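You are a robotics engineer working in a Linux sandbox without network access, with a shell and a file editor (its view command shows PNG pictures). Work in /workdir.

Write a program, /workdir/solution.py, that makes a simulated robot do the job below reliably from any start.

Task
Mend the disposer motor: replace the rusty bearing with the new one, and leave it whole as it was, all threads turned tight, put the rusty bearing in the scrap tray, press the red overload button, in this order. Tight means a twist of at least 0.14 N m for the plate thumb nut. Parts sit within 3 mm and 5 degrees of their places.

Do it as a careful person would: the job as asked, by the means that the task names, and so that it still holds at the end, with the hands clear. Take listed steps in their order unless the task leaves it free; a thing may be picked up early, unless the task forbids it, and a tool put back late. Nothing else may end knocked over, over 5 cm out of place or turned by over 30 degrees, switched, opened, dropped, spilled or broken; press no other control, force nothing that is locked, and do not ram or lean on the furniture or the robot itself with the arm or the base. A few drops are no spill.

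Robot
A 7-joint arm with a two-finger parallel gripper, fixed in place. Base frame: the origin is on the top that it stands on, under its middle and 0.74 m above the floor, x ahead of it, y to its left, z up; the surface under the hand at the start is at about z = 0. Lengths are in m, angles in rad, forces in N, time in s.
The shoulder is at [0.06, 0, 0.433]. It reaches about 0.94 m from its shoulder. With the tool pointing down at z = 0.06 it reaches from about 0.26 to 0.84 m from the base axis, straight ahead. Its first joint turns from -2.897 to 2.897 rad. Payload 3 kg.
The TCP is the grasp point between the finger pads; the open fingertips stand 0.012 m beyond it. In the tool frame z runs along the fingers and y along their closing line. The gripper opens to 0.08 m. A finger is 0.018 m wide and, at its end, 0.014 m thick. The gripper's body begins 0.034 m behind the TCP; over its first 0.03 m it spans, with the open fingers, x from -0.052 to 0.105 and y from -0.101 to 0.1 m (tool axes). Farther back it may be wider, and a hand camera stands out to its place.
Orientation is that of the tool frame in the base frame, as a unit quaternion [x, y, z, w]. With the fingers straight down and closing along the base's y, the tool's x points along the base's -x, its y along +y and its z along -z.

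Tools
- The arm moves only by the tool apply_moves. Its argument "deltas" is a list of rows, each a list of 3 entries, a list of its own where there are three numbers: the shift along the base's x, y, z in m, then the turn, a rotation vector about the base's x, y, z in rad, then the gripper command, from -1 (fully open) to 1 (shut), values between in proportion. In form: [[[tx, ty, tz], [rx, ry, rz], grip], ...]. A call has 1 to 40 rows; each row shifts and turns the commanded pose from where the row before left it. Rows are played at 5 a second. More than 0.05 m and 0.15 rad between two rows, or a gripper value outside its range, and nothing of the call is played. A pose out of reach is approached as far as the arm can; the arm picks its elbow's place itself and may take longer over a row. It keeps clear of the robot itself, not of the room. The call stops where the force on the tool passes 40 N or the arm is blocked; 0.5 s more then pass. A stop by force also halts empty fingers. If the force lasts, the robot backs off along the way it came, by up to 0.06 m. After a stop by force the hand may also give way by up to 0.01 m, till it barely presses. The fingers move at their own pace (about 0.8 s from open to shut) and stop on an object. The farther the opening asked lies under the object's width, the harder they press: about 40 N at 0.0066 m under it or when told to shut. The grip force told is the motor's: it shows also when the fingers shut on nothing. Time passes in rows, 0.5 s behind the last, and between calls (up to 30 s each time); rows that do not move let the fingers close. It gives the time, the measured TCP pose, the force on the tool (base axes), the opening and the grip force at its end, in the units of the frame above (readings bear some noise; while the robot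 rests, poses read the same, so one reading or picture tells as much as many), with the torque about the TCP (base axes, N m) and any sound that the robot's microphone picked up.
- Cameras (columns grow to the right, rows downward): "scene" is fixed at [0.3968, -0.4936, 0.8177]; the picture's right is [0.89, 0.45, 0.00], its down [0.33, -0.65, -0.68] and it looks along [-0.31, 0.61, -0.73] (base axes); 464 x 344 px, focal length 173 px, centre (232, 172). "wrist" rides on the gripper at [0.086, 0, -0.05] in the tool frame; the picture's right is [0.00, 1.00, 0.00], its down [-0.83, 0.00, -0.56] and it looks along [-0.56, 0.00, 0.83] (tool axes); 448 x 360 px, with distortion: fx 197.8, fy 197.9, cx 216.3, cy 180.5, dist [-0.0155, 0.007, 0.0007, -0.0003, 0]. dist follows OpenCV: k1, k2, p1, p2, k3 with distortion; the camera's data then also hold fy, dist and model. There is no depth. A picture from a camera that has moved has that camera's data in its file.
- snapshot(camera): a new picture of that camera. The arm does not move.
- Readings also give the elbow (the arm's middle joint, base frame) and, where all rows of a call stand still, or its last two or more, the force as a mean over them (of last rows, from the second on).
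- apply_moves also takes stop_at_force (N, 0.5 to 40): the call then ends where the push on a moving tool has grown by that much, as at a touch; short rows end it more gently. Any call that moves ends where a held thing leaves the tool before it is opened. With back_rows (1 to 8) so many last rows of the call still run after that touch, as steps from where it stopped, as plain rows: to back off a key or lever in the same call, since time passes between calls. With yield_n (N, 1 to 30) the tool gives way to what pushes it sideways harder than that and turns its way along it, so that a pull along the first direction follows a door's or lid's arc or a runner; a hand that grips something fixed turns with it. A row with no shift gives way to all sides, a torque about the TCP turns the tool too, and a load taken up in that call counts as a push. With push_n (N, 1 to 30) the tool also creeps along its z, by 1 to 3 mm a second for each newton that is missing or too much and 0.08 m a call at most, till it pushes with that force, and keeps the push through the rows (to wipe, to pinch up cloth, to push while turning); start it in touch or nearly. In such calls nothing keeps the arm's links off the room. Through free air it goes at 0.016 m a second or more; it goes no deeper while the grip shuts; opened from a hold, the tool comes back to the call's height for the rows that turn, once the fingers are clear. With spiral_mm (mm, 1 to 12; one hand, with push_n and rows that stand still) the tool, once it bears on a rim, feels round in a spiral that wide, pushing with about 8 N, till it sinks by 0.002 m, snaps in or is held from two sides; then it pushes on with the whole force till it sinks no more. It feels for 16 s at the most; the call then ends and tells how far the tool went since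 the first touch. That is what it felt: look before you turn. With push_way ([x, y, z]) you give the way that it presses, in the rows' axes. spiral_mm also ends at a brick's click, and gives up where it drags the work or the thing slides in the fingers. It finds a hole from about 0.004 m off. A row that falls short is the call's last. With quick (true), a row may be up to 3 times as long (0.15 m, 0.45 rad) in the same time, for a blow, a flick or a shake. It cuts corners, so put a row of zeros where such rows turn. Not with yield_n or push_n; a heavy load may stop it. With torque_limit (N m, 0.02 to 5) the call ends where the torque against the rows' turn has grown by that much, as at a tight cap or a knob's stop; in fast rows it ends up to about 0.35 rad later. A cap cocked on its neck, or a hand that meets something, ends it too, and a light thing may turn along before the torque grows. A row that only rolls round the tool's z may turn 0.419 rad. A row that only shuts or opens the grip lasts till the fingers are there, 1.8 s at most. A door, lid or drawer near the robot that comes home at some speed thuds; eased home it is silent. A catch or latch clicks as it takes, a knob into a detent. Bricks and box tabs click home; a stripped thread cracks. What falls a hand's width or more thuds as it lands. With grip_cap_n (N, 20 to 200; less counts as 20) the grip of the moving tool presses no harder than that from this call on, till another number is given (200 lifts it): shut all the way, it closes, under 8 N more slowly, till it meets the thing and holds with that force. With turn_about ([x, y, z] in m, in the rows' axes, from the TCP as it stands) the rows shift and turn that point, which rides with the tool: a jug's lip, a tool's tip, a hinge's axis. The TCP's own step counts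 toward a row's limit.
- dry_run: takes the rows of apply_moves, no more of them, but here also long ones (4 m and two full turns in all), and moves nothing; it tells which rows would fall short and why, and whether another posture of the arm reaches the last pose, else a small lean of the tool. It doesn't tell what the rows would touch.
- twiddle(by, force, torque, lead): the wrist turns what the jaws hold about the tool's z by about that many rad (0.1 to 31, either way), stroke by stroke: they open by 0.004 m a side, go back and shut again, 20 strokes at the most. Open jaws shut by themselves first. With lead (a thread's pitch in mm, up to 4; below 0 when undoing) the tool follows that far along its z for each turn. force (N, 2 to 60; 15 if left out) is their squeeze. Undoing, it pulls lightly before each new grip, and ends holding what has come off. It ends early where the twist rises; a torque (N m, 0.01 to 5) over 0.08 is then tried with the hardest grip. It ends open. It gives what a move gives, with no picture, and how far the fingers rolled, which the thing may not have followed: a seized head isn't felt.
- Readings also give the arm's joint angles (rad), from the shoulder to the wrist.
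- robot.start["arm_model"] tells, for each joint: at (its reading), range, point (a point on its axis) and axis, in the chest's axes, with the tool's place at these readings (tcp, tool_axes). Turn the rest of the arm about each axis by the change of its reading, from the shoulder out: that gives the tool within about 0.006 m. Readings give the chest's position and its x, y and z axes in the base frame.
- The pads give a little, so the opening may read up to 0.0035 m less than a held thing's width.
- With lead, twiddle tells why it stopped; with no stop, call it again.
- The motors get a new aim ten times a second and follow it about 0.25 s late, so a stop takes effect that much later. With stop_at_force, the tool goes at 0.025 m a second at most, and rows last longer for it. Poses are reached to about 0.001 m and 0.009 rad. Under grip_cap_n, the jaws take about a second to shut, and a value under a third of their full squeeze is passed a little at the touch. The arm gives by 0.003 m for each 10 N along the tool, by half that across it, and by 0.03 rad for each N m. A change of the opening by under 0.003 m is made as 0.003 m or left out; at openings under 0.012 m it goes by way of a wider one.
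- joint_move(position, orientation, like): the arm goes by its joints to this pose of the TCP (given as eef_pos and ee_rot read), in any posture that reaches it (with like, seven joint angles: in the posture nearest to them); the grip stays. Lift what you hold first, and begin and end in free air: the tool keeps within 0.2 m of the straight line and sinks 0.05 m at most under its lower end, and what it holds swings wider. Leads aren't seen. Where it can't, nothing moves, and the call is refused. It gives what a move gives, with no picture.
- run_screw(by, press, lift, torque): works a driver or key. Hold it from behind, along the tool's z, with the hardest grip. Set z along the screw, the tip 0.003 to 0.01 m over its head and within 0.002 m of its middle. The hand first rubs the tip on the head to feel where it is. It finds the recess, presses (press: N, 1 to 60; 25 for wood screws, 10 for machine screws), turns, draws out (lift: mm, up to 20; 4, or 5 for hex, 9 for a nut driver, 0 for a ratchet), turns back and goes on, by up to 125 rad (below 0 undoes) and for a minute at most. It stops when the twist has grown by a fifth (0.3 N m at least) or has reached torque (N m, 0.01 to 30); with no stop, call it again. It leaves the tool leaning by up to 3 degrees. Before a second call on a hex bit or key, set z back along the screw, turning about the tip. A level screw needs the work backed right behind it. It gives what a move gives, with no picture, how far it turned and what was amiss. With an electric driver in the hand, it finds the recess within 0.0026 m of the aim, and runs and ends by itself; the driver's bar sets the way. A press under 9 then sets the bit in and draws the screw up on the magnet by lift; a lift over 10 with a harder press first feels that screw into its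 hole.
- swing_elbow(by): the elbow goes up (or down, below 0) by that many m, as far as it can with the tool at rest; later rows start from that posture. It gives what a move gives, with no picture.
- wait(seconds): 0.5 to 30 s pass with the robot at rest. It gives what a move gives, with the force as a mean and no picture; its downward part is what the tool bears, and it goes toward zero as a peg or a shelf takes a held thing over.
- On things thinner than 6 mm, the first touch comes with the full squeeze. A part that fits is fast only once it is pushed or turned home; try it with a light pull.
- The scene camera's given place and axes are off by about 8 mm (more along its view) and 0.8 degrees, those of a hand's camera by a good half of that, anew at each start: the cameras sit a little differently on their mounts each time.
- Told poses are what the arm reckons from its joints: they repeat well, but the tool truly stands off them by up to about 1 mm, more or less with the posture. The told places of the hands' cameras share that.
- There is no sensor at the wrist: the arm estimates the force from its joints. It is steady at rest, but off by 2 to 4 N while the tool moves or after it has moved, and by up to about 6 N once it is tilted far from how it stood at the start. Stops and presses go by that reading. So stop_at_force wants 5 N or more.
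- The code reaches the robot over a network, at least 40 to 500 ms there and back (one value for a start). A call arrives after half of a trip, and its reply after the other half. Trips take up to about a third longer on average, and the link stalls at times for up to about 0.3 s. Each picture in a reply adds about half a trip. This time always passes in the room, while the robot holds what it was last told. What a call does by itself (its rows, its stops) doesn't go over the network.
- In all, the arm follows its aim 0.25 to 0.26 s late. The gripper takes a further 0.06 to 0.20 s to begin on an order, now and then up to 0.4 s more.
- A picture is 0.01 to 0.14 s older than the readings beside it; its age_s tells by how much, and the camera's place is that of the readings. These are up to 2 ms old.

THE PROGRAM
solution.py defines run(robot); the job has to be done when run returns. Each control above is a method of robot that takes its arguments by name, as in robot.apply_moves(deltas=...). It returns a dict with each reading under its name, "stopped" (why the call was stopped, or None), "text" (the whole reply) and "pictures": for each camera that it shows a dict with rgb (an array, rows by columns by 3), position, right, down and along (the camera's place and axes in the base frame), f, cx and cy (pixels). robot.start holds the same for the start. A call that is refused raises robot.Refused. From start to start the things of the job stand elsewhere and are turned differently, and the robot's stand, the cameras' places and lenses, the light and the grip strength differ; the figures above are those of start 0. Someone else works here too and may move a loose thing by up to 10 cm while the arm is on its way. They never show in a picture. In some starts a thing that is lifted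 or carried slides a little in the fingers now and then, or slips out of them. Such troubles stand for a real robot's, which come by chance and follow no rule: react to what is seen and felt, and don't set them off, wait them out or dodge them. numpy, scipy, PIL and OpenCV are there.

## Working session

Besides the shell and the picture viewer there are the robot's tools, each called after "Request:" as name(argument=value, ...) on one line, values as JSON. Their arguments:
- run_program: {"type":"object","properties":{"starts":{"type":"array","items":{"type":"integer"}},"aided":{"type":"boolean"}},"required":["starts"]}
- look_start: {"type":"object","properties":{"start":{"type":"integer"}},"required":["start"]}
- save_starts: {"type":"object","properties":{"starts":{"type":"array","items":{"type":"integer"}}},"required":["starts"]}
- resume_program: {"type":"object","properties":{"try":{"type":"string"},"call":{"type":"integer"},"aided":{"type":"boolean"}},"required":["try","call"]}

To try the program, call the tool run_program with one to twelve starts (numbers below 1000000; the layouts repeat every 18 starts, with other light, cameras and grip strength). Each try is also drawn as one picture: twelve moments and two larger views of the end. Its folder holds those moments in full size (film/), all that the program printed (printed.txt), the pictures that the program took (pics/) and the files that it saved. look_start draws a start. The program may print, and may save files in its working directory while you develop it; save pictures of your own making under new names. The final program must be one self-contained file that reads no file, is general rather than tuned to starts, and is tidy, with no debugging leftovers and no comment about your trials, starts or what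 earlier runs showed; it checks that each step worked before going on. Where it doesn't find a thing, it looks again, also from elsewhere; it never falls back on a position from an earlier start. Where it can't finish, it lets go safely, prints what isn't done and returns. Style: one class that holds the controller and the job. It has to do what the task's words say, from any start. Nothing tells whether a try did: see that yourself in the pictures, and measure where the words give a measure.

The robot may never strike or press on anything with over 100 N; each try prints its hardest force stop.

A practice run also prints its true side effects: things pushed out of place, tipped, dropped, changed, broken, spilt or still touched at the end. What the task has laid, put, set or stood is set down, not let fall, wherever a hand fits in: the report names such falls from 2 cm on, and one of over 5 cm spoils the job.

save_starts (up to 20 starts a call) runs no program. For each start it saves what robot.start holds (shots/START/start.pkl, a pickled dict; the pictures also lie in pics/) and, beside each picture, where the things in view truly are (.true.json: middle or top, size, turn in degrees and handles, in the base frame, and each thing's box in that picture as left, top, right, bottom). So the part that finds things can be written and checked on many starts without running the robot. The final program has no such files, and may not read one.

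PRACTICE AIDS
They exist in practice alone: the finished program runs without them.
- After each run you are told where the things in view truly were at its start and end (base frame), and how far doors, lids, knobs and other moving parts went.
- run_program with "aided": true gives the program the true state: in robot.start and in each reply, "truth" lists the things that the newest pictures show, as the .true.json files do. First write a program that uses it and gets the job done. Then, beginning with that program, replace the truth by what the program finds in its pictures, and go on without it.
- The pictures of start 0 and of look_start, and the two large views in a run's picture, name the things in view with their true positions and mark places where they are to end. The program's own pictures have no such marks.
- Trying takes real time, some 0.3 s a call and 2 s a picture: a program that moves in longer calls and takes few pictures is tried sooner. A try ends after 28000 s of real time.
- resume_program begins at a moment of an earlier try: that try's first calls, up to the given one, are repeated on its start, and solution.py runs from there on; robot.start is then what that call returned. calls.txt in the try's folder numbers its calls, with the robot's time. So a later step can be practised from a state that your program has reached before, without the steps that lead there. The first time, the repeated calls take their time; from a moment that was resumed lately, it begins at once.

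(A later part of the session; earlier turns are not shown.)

```bash
cd /workdir && for s in 103 104 111; do echo == $s; cat runs/041_start$s/printed.txt; ls runs/041_start$s | head -20; ls runs/041_start$s/pics | wc -l; tail -40 runs/041_start$s/calls.txt | cut -c1-220; done
```

```text
== 103
Stopped because the arm was stopped on its way: stopped in row 2: the arm was blocked; the commanded pose is now the measured one. Not done: fit the new bearing; fit the collar; fit the plate; fit the near nut; fit the far nut; put the rusty bearing in the scrap tray; press the overload button
calls.txt
film
film.png
pics
printed.txt
solution.py
78
592 677.1 s dry_run
593 677.2 s dry_run
594 677.2 s dry_run
595 677.3 s dry_run
596 677.4 s dry_run
597 677.5 s dry_run
598 677.5 s dry_run
599 679.1 s apply_moves
600 679.9 s swing_elbow
601 681.6 s apply_moves
602 682.3 s apply_moves
603 684.2 s apply_moves
604 684.2 s dry_run
605 686.6 s apply_moves
606 686.6 s snapshot
607 687.7 s apply_moves
608 690.5 s apply_moves
609 691.3 s swing_elbow
610 693.0 s apply_moves
611 693.7 s apply_moves
612 693.9 s dry_run
613 694.0 s dry_run
614 694.1 s dry_run
615 694.1 s dry_run
616 694.2 s dry_run
617 694.3 s dry_run
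618 694.3 s dry_run
619 694.4 s dry_run
620 694.5 s dry_run
621 694.5 s dry_run
622 694.6 s dry_run
623 696.3 s apply_moves
624 697.2 s swing_elbow
625 698.8 s apply_moves
626 699.6 s apply_moves
627 701.2 s apply_moves
628 701.2 s dry_run
629 703.6 s apply_moves
630 703.6 s snapshot
631 704.7 s apply_moves
== 104
Stopped because the hand finds no way down to the place. Not done: fit the plate; fit the near nut; fit the far nut; put the rusty bearing in the scrap tray; press the overload button
calls.txt
film
film.png
pics
printed.txt
solution.py
290
560 1341.2 s snapshot
561 1342.9 s apply_moves
562 1343.2 s snapshot
563 1357.7 s apply_moves
564 1358.0 s dry_run
565 1358.4 s dry_run
566 1360.0 s apply_moves
567 1362.6 s apply_moves
568 1363.0 s snapshot
569 1364.8 s apply_moves
570 1365.2 s snapshot
571 1367.0 s apply_moves
572 1367.4 s snapshot
573 1385.8 s apply_moves
574 1386.2 s snapshot
575 1387.6 s apply_moves
576 1388.0 s snapshot
577 1389.6 s apply_moves
578 1390.0 s snapshot
579 1407.4 s apply_moves
580 1407.7 s snapshot
581 1409.4 s apply_moves
582 1409.7 s snapshot
583 1411.2 s apply_moves
584 1411.5 s snapshot
585 1429.1 s apply_moves
586 1429.5 s snapshot
587 1430.9 s apply_moves
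588 1431.3 s snapshot
589 1432.9 s apply_moves
590 1433.3 s snapshot
591 1453.4 s apply_moves
592 1453.8 s snapshot
593 1455.6 s apply_moves
594 1456.0 s snapshot
595 1457.8 s apply_moves
596 1458.2 s snapshot
597 1474.2 s apply_moves
598 1476.1 s apply_moves
599 1477.6 s apply_moves
== 111
Stopped because the hand finds no way down to the place. Not done: fit the new bearing; fit the collar; fit the plate; fit the near nut; fit the far nut; put the rusty bearing in the scrap tray; press the overload button
calls.txt
film
film.png
pics
printed.txt
solution.py
440
729 1546.5 s snapshot
730 1559.2 s apply_moves
731 1559.4 s snapshot
732 1561.0 s apply_moves
733 1561.2 s snapshot
734 1562.8 s apply_moves
735 1563.0 s snapshot
736 1572.2 s apply_moves
737 1572.4 s snapshot
738 1574.0 s apply_moves
739 1574.2 s snapshot
740 1575.4 s apply_moves
741 1575.6 s snapshot
742 1587.8 s apply_moves
743 1588.0 s snapshot
744 1590.4 s apply_moves
745 1590.6 s snapshot
746 1592.2 s apply_moves
747 1592.4 s snapshot
748 1604.6 s apply_moves
749 1604.8 s snapshot
750 1606.4 s apply_moves
751 1606.6 s snapshot
752 1608.2 s apply_moves
753 1608.5 s snapshot
754 1619.2 s apply_moves
755 1619.4 s snapshot
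756 1621.2 s apply_moves
757 1621.4 s snapshot
758 1622.6 s apply_moves
759 1622.8 s snapshot
760 1634.3 s apply_moves
761 1634.5 s snapshot
762 1636.1 s apply_moves
763 1636.3 s snapshot
764 1637.7 s apply_moves
765 1637.9 s snapshot
766 1651.0 s apply_moves
767 1653.0 s apply_moves
768 1654.5 s apply_moves
```

View /workdir/runs/041_start103/film.png

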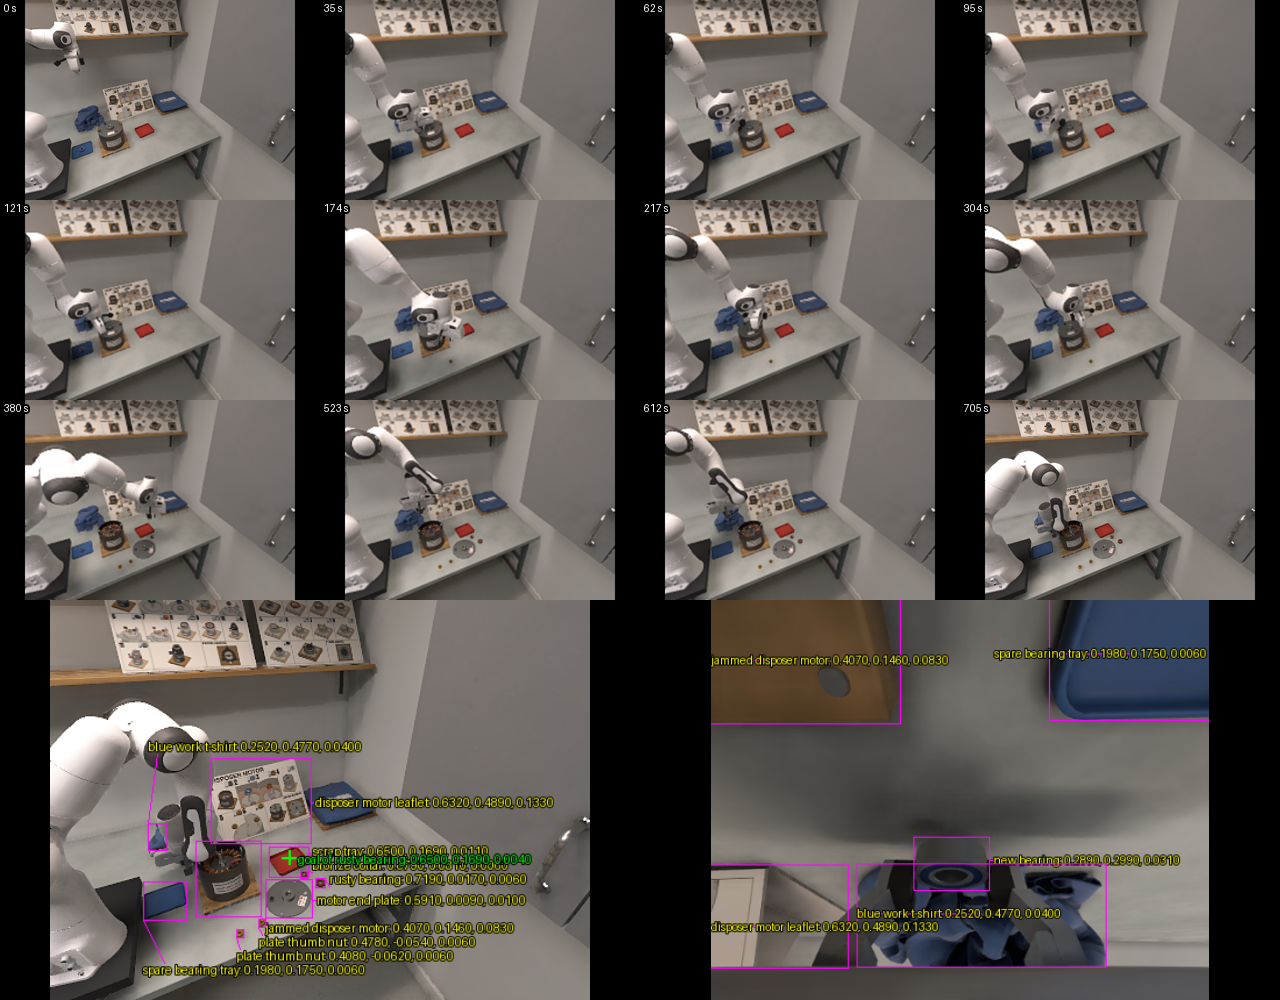

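```bash
cd /workdir && wc -l src/*.py && cat src/00_head.py
```

```text
  135 src/00_head.py
  272 src/10_motion.py
  201 src/20_vision.py
  326 src/30_find.py
  164 src/35_lost.py
  186 src/40_hold.py
  228 src/45_rescue.py
  235 src/50_job.py
 1747 total
"""Mends the disposer motor: swaps its bearing, closes it, scraps the old bearing, resets it."""

from contextlib import suppress

import cv2
import numpy as np
from scipy.optimize import least_squares
from scipy.spatial.transform import Rotation

# Hue, its spread (degrees), and the least and the most saturation.
COLOURS = {
    "red": (0, 10, 0.45, 1),
    "rust": (18, 12, 0.35, 0.58),
    "bronze": (36, 10, 0.42, 1),
    "brass": (44, 10, 0.42, 1),
    "blue": (218, 20, 0.3, 1),
    "steel": (0, 180, 0, 0.2),
}
EDGE_NOISE = 1.0
SURE, MISS_TRUST = 0.5, 0.8

# Shapes, in metres from the middle of their underside. Circles are (x, y, z, radius), boxes are
# level rectangles (x0, x1, y0, y1, z), solids are upright cylinders (x, y, low, high, radius) that
# hide what lies behind them, and spots are coloured rings (x, y, z, radius, colour).
BEARING = {
    "circles": [(0, 0, 0.011, 0.0175), (0, 0, 0.011, 0.015), (0, 0, 0.011, 0.0105),
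                (0, 0, 0.011, 0.008), (0, 0, 0, 0.0175)],
    "solids": [(0, 0, 0, 0.0107, 0.0172)],
    "width": 0.035, "height": 0.011, "grasp": 0.0138,
}
NUT = {
    "circles": [(0, 0, 0.0118, 0.0102), (0, 0, 0.0113, 0.0033), (0, 0, 0.0018, 0.0105)],
    "solids": [(0, 0, 0.002, 0.0104, 0.0103)],
    "spots": [(0, 0, 0.0118, 0.008, "brass")],
    "width": 0.0213, "height": 0.012, "grasp": 0.0142,
}
UPTURNED_NUT = {
    "circles": [(0, 0, 0.012, 0.0089), (0, 0, 0.012, 0.0031), (0, 0, 0.0008, 0.0105)],
    "solids": [(0, 0, 0.001, 0.0095, 0.0103), (0, 0, 0.0095, 0.0117, 0.0087)],
}
PARTS = {
    "near nut": NUT,
    "far nut": NUT,
    "collar": {
        "circles": [(0, 0, 0.012, 0.0129), (0, 0, 0.012, 0.0079), (0, 0, 0.0004, 0.0129)],
        "solids": [(0, 0, 0, 0.0117, 0.0127)],
        "spots": [(0, 0, 0.012, 0.0105, "bronze")],
        "width": 0.026, "height": 0.012, "grasp": 0.014,
    },
    "rusty bearing": dict(BEARING, spots=[(0, 0, 0.011, 0.0162, "rust")],
                          circles=[(0, 0, 0.011, 0.0175), (0, 0, 0.011, 0.008), (0, 0, 0, 0.0175)]),
    "new bearing": dict(BEARING, spots=[(0, 0, 0.011, 0.0128, "blue")]),
    "plate": {
        "circles": [(0, 0, 0.004, 0.081), (0, 0, 0.019, 0.023), (0, 0, 0.019, 0.0111),
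                    (0, 0, 0.004, 0.023), (0.03, -0.052, 0.004, 0.007), (-0.026, 0.052, 0.0094, 0.0082)],
        "boxes": [(-0.026, 0.014, -0.064, -0.04, 0.0043)],
        "solids": [(0, 0, 0.004, 0.0185, 0.0225)],
        "spots": [(0.0065, -0.0465, 0.0043, 0.001, "red"), (0, 0, 0.004, 0.045, "steel")],
        "width": 0.0448, "height": 0.019, "grasp": 0.0175, "keyed": True,
    },
}
BUTTON = np.array([0.03, -0.052, 0.159])
BUTTON_TRAVEL = 0.004
HOUSING = {
    "circles": [],
    "boxes": [(-0.095, 0.095, -0.09, 0.09, 0.017)],
    "solids": [(0, 0, 0.017, 0.149, 0.0805), (0.03, -0.052, 0.15, 0.1585, 0.005)],
    "spots": [(*BUTTON, 0.002, "red")],
    "keyed": True,
}
OPEN_TOP = [(0, 0, 0.15, 0.081), (0, 0, 0.15, 0.077), (0, 0, 0.166, 0.0065), (*BUTTON, 0.005)]
STUD, POST_TOP = 0.069, 0.166
# The open motor's top as rings (x, y, inner radius, outer radius, height).
RELIEF = [(0, 0, -1, 0.081, 0.112), (0, 0, -1, 0.011, 0.126), (0, 0, -1, 0.007, POST_TOP),
          (0, 0, 0.043, 0.058, 0.127), (0, 0, 0.045, 0.056, 0.131), (0, 0, 0.077, 0.081, 0.15),
          (-STUD, 0, -1, 0.004, POST_TOP), (STUD, 0, -1, 0.004, POST_TOP),
          (*BUTTON[:2], -1, 0.012, 0.149), (*BUTTON[:2], -1, 0.005, BUTTON[2])]
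SEATS = {
    "bearing": np.array([0, 0, 0.126]),
    "collar": np.array([0, 0, 0.137]),
    "plate": np.array([0, 0, 0.15]),
    "near stud": np.array([-STUD, 0, 0.154]),
    "far stud": np.array([STUD, 0, 0.154]),
}
MOTOR_RADIUS, MOTOR_HEIGHT, BOARD_TOP = 0.081, 0.17, 0.017
TRAY_SIZE, TRAY_FLOOR, TRAY_RIMS = (0.11, 0.13), 0.004, {"red": 0.022, "blue": 0.011}
THREAD_PITCH, THREAD_RUN = 0.001, 0.006
TIGHT_TORQUE = 0.18

# The robot: its shoulder axis, its stand's plate, and boxes round the hand in the tool frame.
SHOULDER, SHOULDER_HEIGHT = np.array([0.06, 0.0]), 0.433
WRIST_BACK, WRIST_ASIDE, WRIST_GIRTH = 0.207, 0.088, 0.06
STAND = np.array([[-0.2, -0.13, 0.07], [0.146, 0.213, 0.1]])
HAND = [((-0.022, -0.101, -0.07), (0.022, 0.101, -0.034)),
        ((-0.031, -0.101, -0.105), (0.031, 0.101, -0.07)),
        ((-0.052, -0.03, -0.09), (-0.03, 0.03, -0.045)),
        ((0.078, -0.013, -0.072), (0.0975, 0.013, -0.051)),
        ((0.1, -0.013, -0.072), (0.105, 0.013, -0.062)),
        ((-0.045, -0.045, -0.26), (0.045, 0.045, -0.105))]
FINGERTIP, FINGER_HALF_WIDTH, FINGER_THICKNESS, SPARE_GAP = 0.012, 0.009, 0.014, 0.014
PALM_HEIGHT = 0.045
CAMERA, CAMERA_LEAN = (0.086, 0, -0.05), 0.57
LEANS = (0.0, -0.12, 0.25, -0.25, 0.4, 0.55, -0.4, 0.7)
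STEEP_LEANS = (-0.55, -0.65, 0.85, 0.97)
ROLLING_LEANS, ROLLING_ROOM = (0.8, -0.5), 0.25
WRIST_TURN = (-1.5, 3.25)
STROKE = (-2.9, 1.2)
TRANSIT, HIGH, NEAREST, MARGIN = 0.215, 0.29, 0.315, 0.007


class MotorMender:
    """The arm's controller, its eyes and the job."""

    def __init__(self, robot):
        self.robot = robot
        self.state = robot.start
        self.gap = robot.start["finger_gap"]
        self.mount = np.zeros(6)
        self.calibrated = False
        self.motor = None
        self.fitted = {"bearing": "rusty bearing", "collar": "collar", "plate": "plate",
                       "near stud": "near nut", "far stud": "far nut"}
        self.lying = []
        self.held = None
        self.hold = None
        self.askew = None
        self.upturned = False
        self.way_up = []
        self.trays = {}
        self.bench = None
        self.hand = np.vstack([
            np.stack(np.meshgrid(*[np.linspace(a, b, int((b - a) / 0.02) + 2) for a, b in zip(*box)]),
                     -1).reshape(-1, 3) for box in HAND])
        self.follow_arm()
```

```bash
cd /workdir && cat src/10_motion.py src/20_vision.py
```

```text
    # ------------------------------------------------------------------ the arm
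    # A stance is [x, y, z, yaw, lean]: at yaw 0 the camera is on the base's side of the fingers,
    # and a lean above 0 raises the camera's side.

    @staticmethod
    def attitude(yaw, lean):
        return Rotation.from_euler("ZY", [yaw, lean + np.pi])

    @staticmethod
    def polar(point):
        x, y = np.asarray(point)[:2] - SHOULDER
        return np.hypot(x, y), np.arctan2(y, x)

    @staticmethod
    def heading(angle):
        return np.array([np.cos(angle), np.sin(angle)])

    @property
    def tcp(self):
        return np.array(self.state["eef_pos"], float)

    @property
    def tool(self):
        return Rotation.from_quat(self.state["ee_rot"])

    def follow_arm(self):
        """Takes the measured pose for the commanded one."""
        axes = self.tool.as_matrix()
        yaw = np.arctan2(-axes[0, 1], axes[1, 1])
        by_joint = self.polar(self.tcp)[1] - self.state["joint angles"][6]
        yaw += 2 * np.pi * np.round((by_joint - yaw) / (2 * np.pi))
        self.aim = np.r_[self.tcp, yaw, np.arctan2(axes[2, 0], -axes[2, 2])]
        self.aim_turn = self.tool

    def wrist_yaws(self, point, yaws=np.arange(0, 6.28, 0.1)):
        """Those of the yaws, give or take whole turns, that the wrist can take at the point."""
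        base = self.polar(point)[1] + WRIST_TURN[0]
        turned = base + (np.asarray(yaws, float) - base) % (2 * np.pi)
        return [yaw for yaw in turned if yaw - base < WRIST_TURN[1] - WRIST_TURN[0]]

    def easy_yaw(self, point, yaws):
        """The one of the yaws, give or take whole turns, that is nearest to the middle of the wrist's range."""
        middle = self.polar(point)[1] + np.mean(WRIST_TURN)
        return middle + min((np.asarray(yaws) - middle + np.pi) % (2 * np.pi) - np.pi, key=abs)

    def grip(self):
        return float(np.clip(1 - self.gap / 0.04, -1, 1))

    def rows(self, path, step, twist=0.14):
        rows, stance, turn = [], self.aim, self.aim_turn
        for goal in path:
            change = np.asarray(goal) - stance
            count = int(max(np.linalg.norm(change[:3]) / step, np.linalg.norm(change[3:]) / twist)) + 1
            for k in range(1, count + 1):
                following = self.attitude(*(stance + change * k / count)[3:])
                rows.append([(change[:3] / count).tolist(), (following * turn.inv()).as_rotvec().tolist(), self.grip()])
                turn = following
            stance = np.asarray(goal)
        return rows

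    def reachable(self, path):
        rows = self.rows(path, 0.04)
        if len(rows) > 40:
            rows = self.rows(path, 0.12, 0.6)
        return len(rows) <= 40 and "fall short" not in self.robot.dry_run(deltas=rows)["text"]

    def play(self, rows, **options):
        """Plays rows; tells whether they all ran. Raises when the held part is lost."""
        whole = True
        for first in range(0, len(rows), 40):
            self.state = self.robot.apply_moves(deltas=rows[first:first + 40], **options)
            if self.state["stopped"] or "out of reach" in self.state["text"]:
                whole = False
                break
        if not whole:
            self.follow_arm()
        if self.held and ("left the tool" in self.state["text"] or self.state["finger_gap"] < 0.007):
            name, self.held = self.held, None
            self.note_lying(name, np.r_[self.tcp, 0, 0, 0], lost=True)
            raise RuntimeError(f"the {name} slipped out of the fingers")
        return whole

    def still(self, count):
        return [[[0, 0, 0], [0, 0, 0], self.grip()]] * count

    def glide(self, *path, step=0.04, **options):
        """Moves through the stances; tells whether it got to the last."""
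        if self.held:
            step = min(step, 0.025)
        if not self.play(self.rows(path, step, 0.1 if self.held else 0.14) + self.still(1), **options):
            return False
        self.aim = np.array(path[-1], float)
        self.aim_turn = self.attitude(*self.aim[3:])
        return True

    def go(self, *path, step=0.04):
        if not self.glide(*path, step=step):
            raise RuntimeError(f"the arm was stopped on its way: {self.state['stopped'] or 'out of reach'}")

    def at_height(self, z):
        return np.r_[self.aim[:2], z, self.aim[3:]]

    def settle(self, tolerance=0.0004):
        """Nudges the tool until its measured pose agrees with the commanded one."""
        for _ in range(3):
            shift = self.aim[:3] - self.tcp
            turn = (self.aim_turn * self.tool.inv()).as_rotvec()
            if np.linalg.norm(shift[:2]) < tolerance and abs(shift[2]) < 0.001 and np.linalg.norm(turn) < 0.008:
                return
            self.play([[(0.8 * shift).tolist(), (0.8 * turn).tolist(), self.grip()]] + self.still(1))

    def touch(self, z, force=7, step=0.003):
        """Goes to the height unless something is in the way; tells whether it touched."""
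        stance = self.at_height(z)
        touched = not self.glide(stance, step=step, stop_at_force=force)
        if touched:
            self.aim[3:] = stance[3:]
        return touched

    def roll(self, joint):
        """Rolls the hand about its own axis until the last joint reads this much; returns the turn."""
        change = self.state["joint angles"][6] - joint
        count = int(abs(change) / 0.35) + 1
        turn = self.aim_turn.apply([0, 0, -change / count])
        if not self.play([[[0, 0, 0], turn.tolist(), self.grip()]] * count + self.still(1)):
            raise RuntimeError("the wrist was stopped in a turn")
        self.aim[3] += change
        self.aim_turn = Rotation.from_rotvec(count * turn) * self.aim_turn
        return abs(change)

    def raise_elbow(self):
        self.state = self.robot.swing_elbow(by=0.2)
        self.follow_arm()

    def straighten(self):
        """Unwinds the arm if the shoulder or the forearm has twisted far round; tells whether the arm moved."""
        _, forward, shoulder, _, forearm = self.state["joint angles"][:5]
        if not self.calibrated or (abs(shoulder) < (1.1 if forward < 0 else 2.0) and abs(forearm) < 1.7):
            return False
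        azimuth, yaw = self.polar(self.motor)[1], self.easy_yaw(self.motor, [self.aim[3]])
        place = [*SHOULDER + 0.5 * self.heading(azimuth), HIGH]
        self.raise_elbow()
        if not self.glide(*self.route([*place, yaw, 0])):
            self.glide(self.at_height(HIGH))
        with suppress(self.robot.Refused):
            self.state = self.robot.joint_move(position=place, orientation=self.attitude(yaw, 0).as_quat().tolist(),
                                               like=[azimuth, 0.1, 0, 2.3, 0, 0.8, azimuth - yaw])
        self.follow_arm()
        return True

    def jaws(self, gap):
        if gap > 0:
            self.held, self.upturned = None, False
        self.gap = min(gap, 0.08)
        self.play(self.still(3 if gap else 4))

    def gripping(self, name):
        return -0.0035 < self.state["finger_gap"] - PARTS[name]["width"] < 0.002

    def wrist(self, stance):
        """Where the wrist is at a stance, with the elbow over the arm's line."""
        back = self.attitude(*stance[3:]).apply([0, 0, -1])
        inward = -np.r_[self.heading(self.polar(stance)[1]), 0]
        return stance[:3] + WRIST_BACK * back + WRIST_ASIDE * self.unit(inward - (inward @ back) * back)

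    def cramped(self, path):
        """Whether the wrist comes so near the shoulder on the path that the elbow has to swing out."""
        wrists = np.array([self.wrist(stance) for start, end in zip(path, path[1:])
                           for stance in np.linspace(start, end, 4)]) - (*SHOULDER, SHOULDER_HEIGHT)
        return np.linalg.norm(wrists, axis=1).min() < 0.21 or np.linalg.norm(wrists[:, :2], axis=1).min() < 0.178

    def clearance(self, stance, load=0.03):
        """The room between the hand, with a load of this radius, and the motor, the stand or the bench."""
        points = self.attitude(*stance[3:]).apply(self.hand) + stance[:3]
        points = np.vstack([points, self.wrist(stance), stance[:3] - (0, 0, FINGERTIP)])
        girth = np.zeros(len(points))
        girth[-2] = WRIST_GIRTH
        wide = np.linalg.norm(points[:, :2] - self.motor[:2], axis=1) - MOTOR_RADIUS
        wide[-1] -= MOTOR_RADIUS if self.held == "plate" else load
        high = points[:, 2] - MOTOR_HEIGHT
        to_motor = np.hypot(np.maximum(wide, 0), np.maximum(high, 0)) - girth
        to_stand = np.linalg.norm(np.maximum(np.maximum(STAND[0] - points, points - STAND[1]), 0), axis=1) - girth
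        return min(to_motor.min(), to_stand.min() + 0.9 * MARGIN, points[:-1, 2].min() - 0.003)

    def clear_path(self, path, room):
        for start, end in zip(path, path[1:]):
            count = int(max(np.linalg.norm((end - start)[:3]) / 0.015, np.abs(end - start)[3:].max() / 0.15)) + 2
            if any(self.clearance(s) < room for s in np.linspace(start, end, count)):
                return False
        return True

    def route(self, stance):
        """The way to a stance: straight where that is clear, else over the motor and round the base."""
        stance = np.asarray(stance, float)
        line = np.linspace(self.aim, stance, 12)
        radii = [self.polar(s)[0] for s in line]
        if min(radii) >= min(NEAREST, radii[0], radii[-1]) - 0.003 and self.clear_path([self.aim, stance], 0.025):
            return [stance]
        (r0, a0), (r1, a1) = self.polar(self.aim), self.polar(stance)
        line[:, 2] = np.linspace(max(self.aim[2], TRANSIT), max(stance[2], TRANSIT), len(line))
        for s, r, a in zip(line, np.linspace(r0, r1, len(line)), np.linspace(a0, a1, len(line))):
            s[:2] = SHOULDER + r * self.heading(a)
            s[2] = max(s[2], TRANSIT - 0.02 - self.attitude(*s[3:]).apply(self.hand)[:, 2].min())
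        return [*line[[0, 3, 6, 9, 11]], stance]

    def travel(self, stance):
        self.go(*self.route(stance))

    def ways_down(self, stances, hover):
        """The stances with open ways to just short of them; first those with room to spare and the elbow in line."""
        narrow, cramped = [], []
        for stance in stances:
            radius, angle = self.polar(stance)
            near = stance + (0, 0, hover, 0, 0)
            nearer = [goal - np.r_[0.003 * self.heading(angle), 0, 0, 0] for goal in (stance, near)]
            detours = [(height, swing) for swing in (0, -0.5, 0.5) for height in (0.16, 0.12, 0.09)]
            for height, swing in [(TRANSIT, 0)] + detours * int(radius < NEAREST):
                entry = SHOULDER + max(radius, NEAREST) * self.heading(angle + swing)
                way = [np.r_[entry, max(TRANSIT, near[2]), near[3:]],
                       np.r_[near[:2], max(height, near[2]), near[3:]], near]
                if not self.clear_path([*way, stance], MARGIN):
                    continue
                if self.cramped([*way, stance]):
                    cramped.append((stance, way))
                elif self.reachable([*self.route(way[0]), *way, stance, *nearer]):
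                    yield stance, way
                else:
                    narrow.append((stance, way))
        for stance, way in narrow + cramped:
            if self.reachable([*self.route(way[0]), *way, stance]):
                yield stance, way

    def go_down(self, stances, hover, **options):
        """Goes to just short of the first of the stances that the arm can get to; returns that stance."""
        for stance, way in self.ways_down(stances, hover):
            self.travel(way[0])
            if self.straighten():
                self.travel(way[0])
            self.way_up = way[::-1]
            if self.reachable([*way[1:], stance]) and self.glide(*way[1:], **options):
                return stance
            self.rise()
        raise RuntimeError("the hand finds no way down to the place")

    def rise(self):
        """Goes up to the height of travel: the way the hand came, else straight up, else away from the base."""
        way = [stance for stance in self.way_up if stance[2] > self.aim[2] - 0.005]
        if way:
            self.glide(self.at_height(way[0][2]), *way)
        self.way_up = []
        if self.aim[2] > TRANSIT - 0.003 or self.glide(self.at_height(TRANSIT)):
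            return
        for swing in (0, -0.5, 0.5, -1, 1):
            self.raise_elbow()
            radius, angle = self.polar(self.aim)
            stance = np.r_[SHOULDER + max(radius, NEAREST) * self.heading(angle + swing), TRANSIT, self.aim[3:]]
            if self.clear_path([self.aim, stance], 0) and self.glide(stance):
                return
        raise RuntimeError("the hand finds no way up")

    def look(self):
        view = self.develop(self.robot.snapshot(camera="wrist")["pictures"]["wrist"], self.state["finger_gap"])
        view["tool"] = self.tool.as_matrix()
        return view

    def look_down(self, point, height=0.37):
        """A view from straight over a point, or from as near to that as the arm gets."""
        radius, angle = self.polar(point)
        place = SHOULDER + np.clip(radius + 0.045, 0.3, 0.62) * self.heading(angle)
        self.glide(*self.route([*place, height, angle, CAMERA_LEAN]))
        return self.look()

    # ------------------------------------------------------------------ pictures

    @staticmethod
    def develop(picture, gap=0.08):
        """A picture with its colour cast removed, as Lab and as hue and saturation."""
        rgb = picture["rgb"].astype(np.float32) / 255
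        soft = cv2.GaussianBlur(rgb, (0, 0), 1.5)[::3, ::3].reshape(-1, 3)
        top = soft.max(1)
        grey = soft[(top > 0.15) & (top < 0.95) & (top - soft.min(1) < 0.3 * top)]
        if len(grey) > 200:
            rgb = rgb / np.median(grey / grey.mean(1, keepdims=True), axis=0).astype(np.float32)
        rgb = np.clip(rgb, 0, 1)
        hsv = cv2.cvtColor(cv2.GaussianBlur(rgb, (0, 0), 0.7), cv2.COLOR_RGB2HSV)
        return {
            "lab": cv2.GaussianBlur(cv2.cvtColor(rgb, cv2.COLOR_RGB2Lab), (0, 0), 0.6),
            "hsv": hsv,
            "axes": Rotation.from_matrix(
                np.column_stack([picture[k] for k in ("right", "down", "along")])).as_matrix(),
            "origin": np.array(picture["position"], float),
            "focal": (picture["f"], picture.get("fy", picture["f"])),
            "centre": (picture["cx"], picture["cy"]),
            "dist": picture.get("dist", np.zeros(5)),
            "gap": gap,
        }

    def camera(self, view, mount=None):
        """The camera's true place and axes: the told ones with the mount's error taken out."""
        if view["gap"] is None:
            return view["origin"], view["axes"]
        mount = self.mount if mount is None else mount
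        return (view["origin"] + view["axes"] @ mount[:3],
                view["axes"] @ Rotation.from_rotvec(mount[3:]).as_matrix())

    def project(self, view, points, mount=None):
        origin, axes = self.camera(view, mount)
        local = (np.asarray(points) - origin) @ axes
        depth = np.maximum(local[..., 2], 1e-4)
        x, y = np.clip(local[..., 0] / depth, -3, 3), np.clip(local[..., 1] / depth, -3, 3)
        k1, k2, p1, p2, k3 = view["dist"]
        rr = x * x + y * y
        scale = 1 + rr * (k1 + rr * (k2 + rr * k3))
        u = x * scale + 2 * p1 * x * y + p2 * (rr + 2 * x * x)
        v = y * scale + 2 * p2 * x * y + p1 * (rr + 2 * y * y)
        return np.stack([u, v], -1) * view["focal"] + view["centre"]

    @staticmethod
    def in_sight(view, pixels):
        """Which pixels lie inside the picture and clear of the fingers."""
        rows, cols = view["lab"].shape[:2]
        u, v = pixels[..., 0], pixels[..., 1]
        seen = (u > 3) & (u < cols - 4) & (v > 3) & (v < rows - 4)
        if view["gap"] is not None:
            x = np.abs(u - view["centre"][0]) / view["focal"][0]
            y = (v - view["centre"][1]) / view["focal"][1]
            inner = 5 * view["gap"]
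            fingers = (y > 0.28) & (x > inner - 0.07) & (x < inner + 0.24 + 1.3 * (y - 0.28))
            seen &= ~fingers & (y < 0.78)
        return seen

    @staticmethod
    def sample(image, pixels):
        """The image's values at these pixels, interpolated."""
        flat = pixels.reshape(-1, 2).astype(np.float32)
        count = len(flat)
        flat = np.resize(flat, (count // 1024 + 1, 1024, 2))
        values = cv2.remap(image, flat, None, cv2.INTER_LINEAR, borderMode=cv2.BORDER_REPLICATE)
        return values.reshape(-1, *image.shape[2:])[:count].reshape(pixels.shape[:-1] + image.shape[2:])

    @staticmethod
    def tint(view, colour):
        """How well each pixel has the named colour, from 0 to 1."""
        hue, spread, least, most = COLOURS[colour]
        h, s, v = cv2.split(view["hsv"])
        off = np.abs((h - hue + 180) % 360 - 180)
        return (np.clip((spread - off) / 5 + 1, 0, 1) * np.clip(np.minimum(s - least, most - s) / 0.12 + 1, 0, 1)
                * np.clip(v / 0.05 - 1, 0, 1)).astype(np.float32)

    # ------------------------------------------------------------------ outlines

    @staticmethod
    def outline(shape):
        """Points along a shape's edges and the edges' directions, in the shape's frame."""
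        points, tangents = [], []
        for x, y, z, radius in shape["circles"]:
            angle = np.linspace(0, 2 * np.pi, int(np.clip(radius * 3500, 28, 130)), endpoint=False)
            cos, sin = np.cos(angle), np.sin(angle)
            points.append(np.column_stack([x + radius * cos, y + radius * sin, z + 0 * cos]))
            tangents.append(np.column_stack([-sin, cos, 0 * cos]))
        for x0, x1, y0, y1, z in shape.get("boxes", ()):
            corners = np.array([[x0, y0, z], [x1, y0, z], [x1, y1, z], [x0, y1, z]])
            for start, side in zip(corners, np.roll(corners, -1, 0) - corners):
                length = np.linalg.norm(side)
                share = np.linspace(0.07, 0.93, int(np.clip(length * 400, 8, 30)))
                points.append(start + share[:, None] * side)
                tangents.append(np.tile(side / length, (len(share), 1)))
        return np.vstack(points), np.vstack(tangents)

    @staticmethod
    def turn(pose):
        """The rotation of a pose [x, y, z, yaw, tilt about x, tilt about y]."""
        return (Rotation.from_rotvec([pose[4], pose[5], 0]) * Rotation.from_euler("z", pose[3])).as_matrix()

    def placed(self, pose, points):
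        return np.asarray(points) @ self.turn(pose).T + pose[:3]

    def edges(self, view, shape, pose, mount=None, held=False):
        """The outline points that the view can show, with their pixels and the normals there."""
        points, tangents = self.outline(shape)
        eye = (self.camera(view, mount)[0] - pose[:3]) @ self.turn(pose)
        seen = np.ones(len(points), bool)
        slope = (eye - points)[:, :2] / np.maximum(eye[2] - points[:, 2:], 1e-4)
        for x, y, low, high, radius in shape["solids"]:
            first = np.maximum(low - points[:, 2], 0.0003)
            last = high - points[:, 2]
            offset = points[:, :2] - (x, y)
            rise = np.clip(-(offset * slope).sum(1) / ((slope ** 2).sum(1) + 1e-9), first, last)
            seen &= (last < first) | (np.linalg.norm(offset + slope * rise[:, None], axis=1) > radius)
        pixels = self.project(view, self.placed(pose, points), mount)
        along = self.project(view, self.placed(pose, points + 1e-4 * tangents), mount) - pixels
        normals = along[:, ::-1] * (1, -1) / (np.linalg.norm(along, axis=1, keepdims=True) + 1e-12)
        if held:
            seen &= (np.abs(normals[:, 1]) > 0.45) | (np.hypot(*points[:, :2].T) < 0.4 * view["gap"])
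        else:
            seen &= self.in_sight(view, pixels)
        return points[seen], pixels[seen], normals[seen]

    def contrast(self, view, pixels, normals, reach):
        """The colour step across each pixel along its normal, per pixel of distance."""
        step = self.sample(view["lab"], pixels + reach * normals) - self.sample(view["lab"], pixels - reach * normals)
        return np.linalg.norm(step, axis=-1) / (2 * reach)

    def snap(self, view, shape, pose, spread, step, held=False):
        """The pose, shifted within the spread, at which the outline lies best on the picture's edges."""
        points, _, normals = self.edges(view, shape, pose, held=held)
        if len(points) < 12:
            return pose
        thin = slice(None, None, len(points) // 220 + 1)
        points, normals = self.placed(pose, points[thin]), normals[thin]
        ticks = [np.arange(-int(s / step), int(s / step) + 1) * step for s in spread]
        shifts = np.stack(np.meshgrid(*ticks), -1).reshape(-1, 3)
        if held:
            shifts = shifts @ view["tool"].T
        pixels = self.project(view, points + shifts[:, None])
        score = np.tanh(self.contrast(view, pixels, normals, 1.0) / 4).mean(1)
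        return pose + np.r_[shifts[np.argmax(score)], 0, 0, 0]

    def measure(self, view, shape, pose, reach, mount=None, held=False):
        """For each outline point, the nearest clear edge of the picture along its normal."""
        points, pixels, normals = self.edges(view, shape, pose, mount, held)
        if not len(points):
            return points, pixels, normals, np.zeros(0)
        offsets = np.arange(-reach - 0.5, reach + 0.6, 0.5)
        across = pixels[:, None] + offsets[:, None] * normals[:, None]
        steps = self.contrast(view, across, normals[:, None], 0.6)
        peak = (steps[:, 1:-1] >= steps[:, :-2]) & (steps[:, 1:-1] > steps[:, 2:])
        merit = peak * np.tanh(steps[:, 1:-1] / 8) * np.exp(-0.5 * (offsets[1:-1] / (0.6 * reach)) ** 2)
        index = np.arange(len(points))
        best = merit.argmax(1)
        before, top, after = (steps[index, best + k] for k in range(3))
        exact = offsets[best + 1] + 0.25 * np.clip((after - before) / (2 * top - before - after + 1e-6), -1, 1)
        weight = peak[index, best] * np.clip((top - 0.8) / 2.5, 0, 1)
        return points, pixels + exact[:, None] * normals, normals, weight

    def fit(self, views, shape, pose, slack, reaches=(3, 2, 1.5, 1.5), mount_slack=np.zeros(6), held=False):
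        """Fits a shape's pose, and the camera's mount if that has slack, to the edges in the views.

        Returns the pose, the mount and the share of the outline that lies on an edge.
        """
        start = np.r_[pose, self.mount]
        slack = np.r_[slack, mount_slack]
        basis = np.eye(12)
        if held:
            tool = views[0]["tool"]
            basis[:3, :3], basis[4:6, 4:6] = tool, tool[:2, :2]
        basis = (basis * slack)[:, slack > 0]
        unknown = np.zeros(basis.shape[1])
        share = 0.0
        for reach in reaches:
            state = start + basis @ unknown
            found = [self.measure(view, shape, state[:6], reach, state[6:], held) for view in views]
            weight = np.concatenate([f[3] for f in found])
            if len(weight) < 12:
                return pose, self.mount, 0.0

            def misses(values):
                trial = start + basis @ values
                return np.concatenate([
                    ((self.project(view, self.placed(trial[:6], f[0]), trial[6:]) - f[1]) * f[2]).sum(1)
                    for view, f in zip(views, found)])

            miss = misses(unknown)
            slopes = np.column_stack([(misses(unknown + 0.01 * e) - miss) / 0.01 for e in np.eye(len(unknown))])
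            for _ in range(6):
                firm = weight / (1 + (miss / (0.22 * reach)) ** 2) / EDGE_NOISE ** 2
                change = -np.linalg.solve(slopes.T @ (firm[:, None] * slopes) + np.eye(len(unknown)),
                                          slopes.T @ (firm * miss) + unknown)
                unknown, miss = unknown + change, miss + slopes @ change
            share = float(np.mean(weight * (np.abs(miss) < 0.7)))
        state = start + basis @ unknown
        return state[:6], state[6:], share
```

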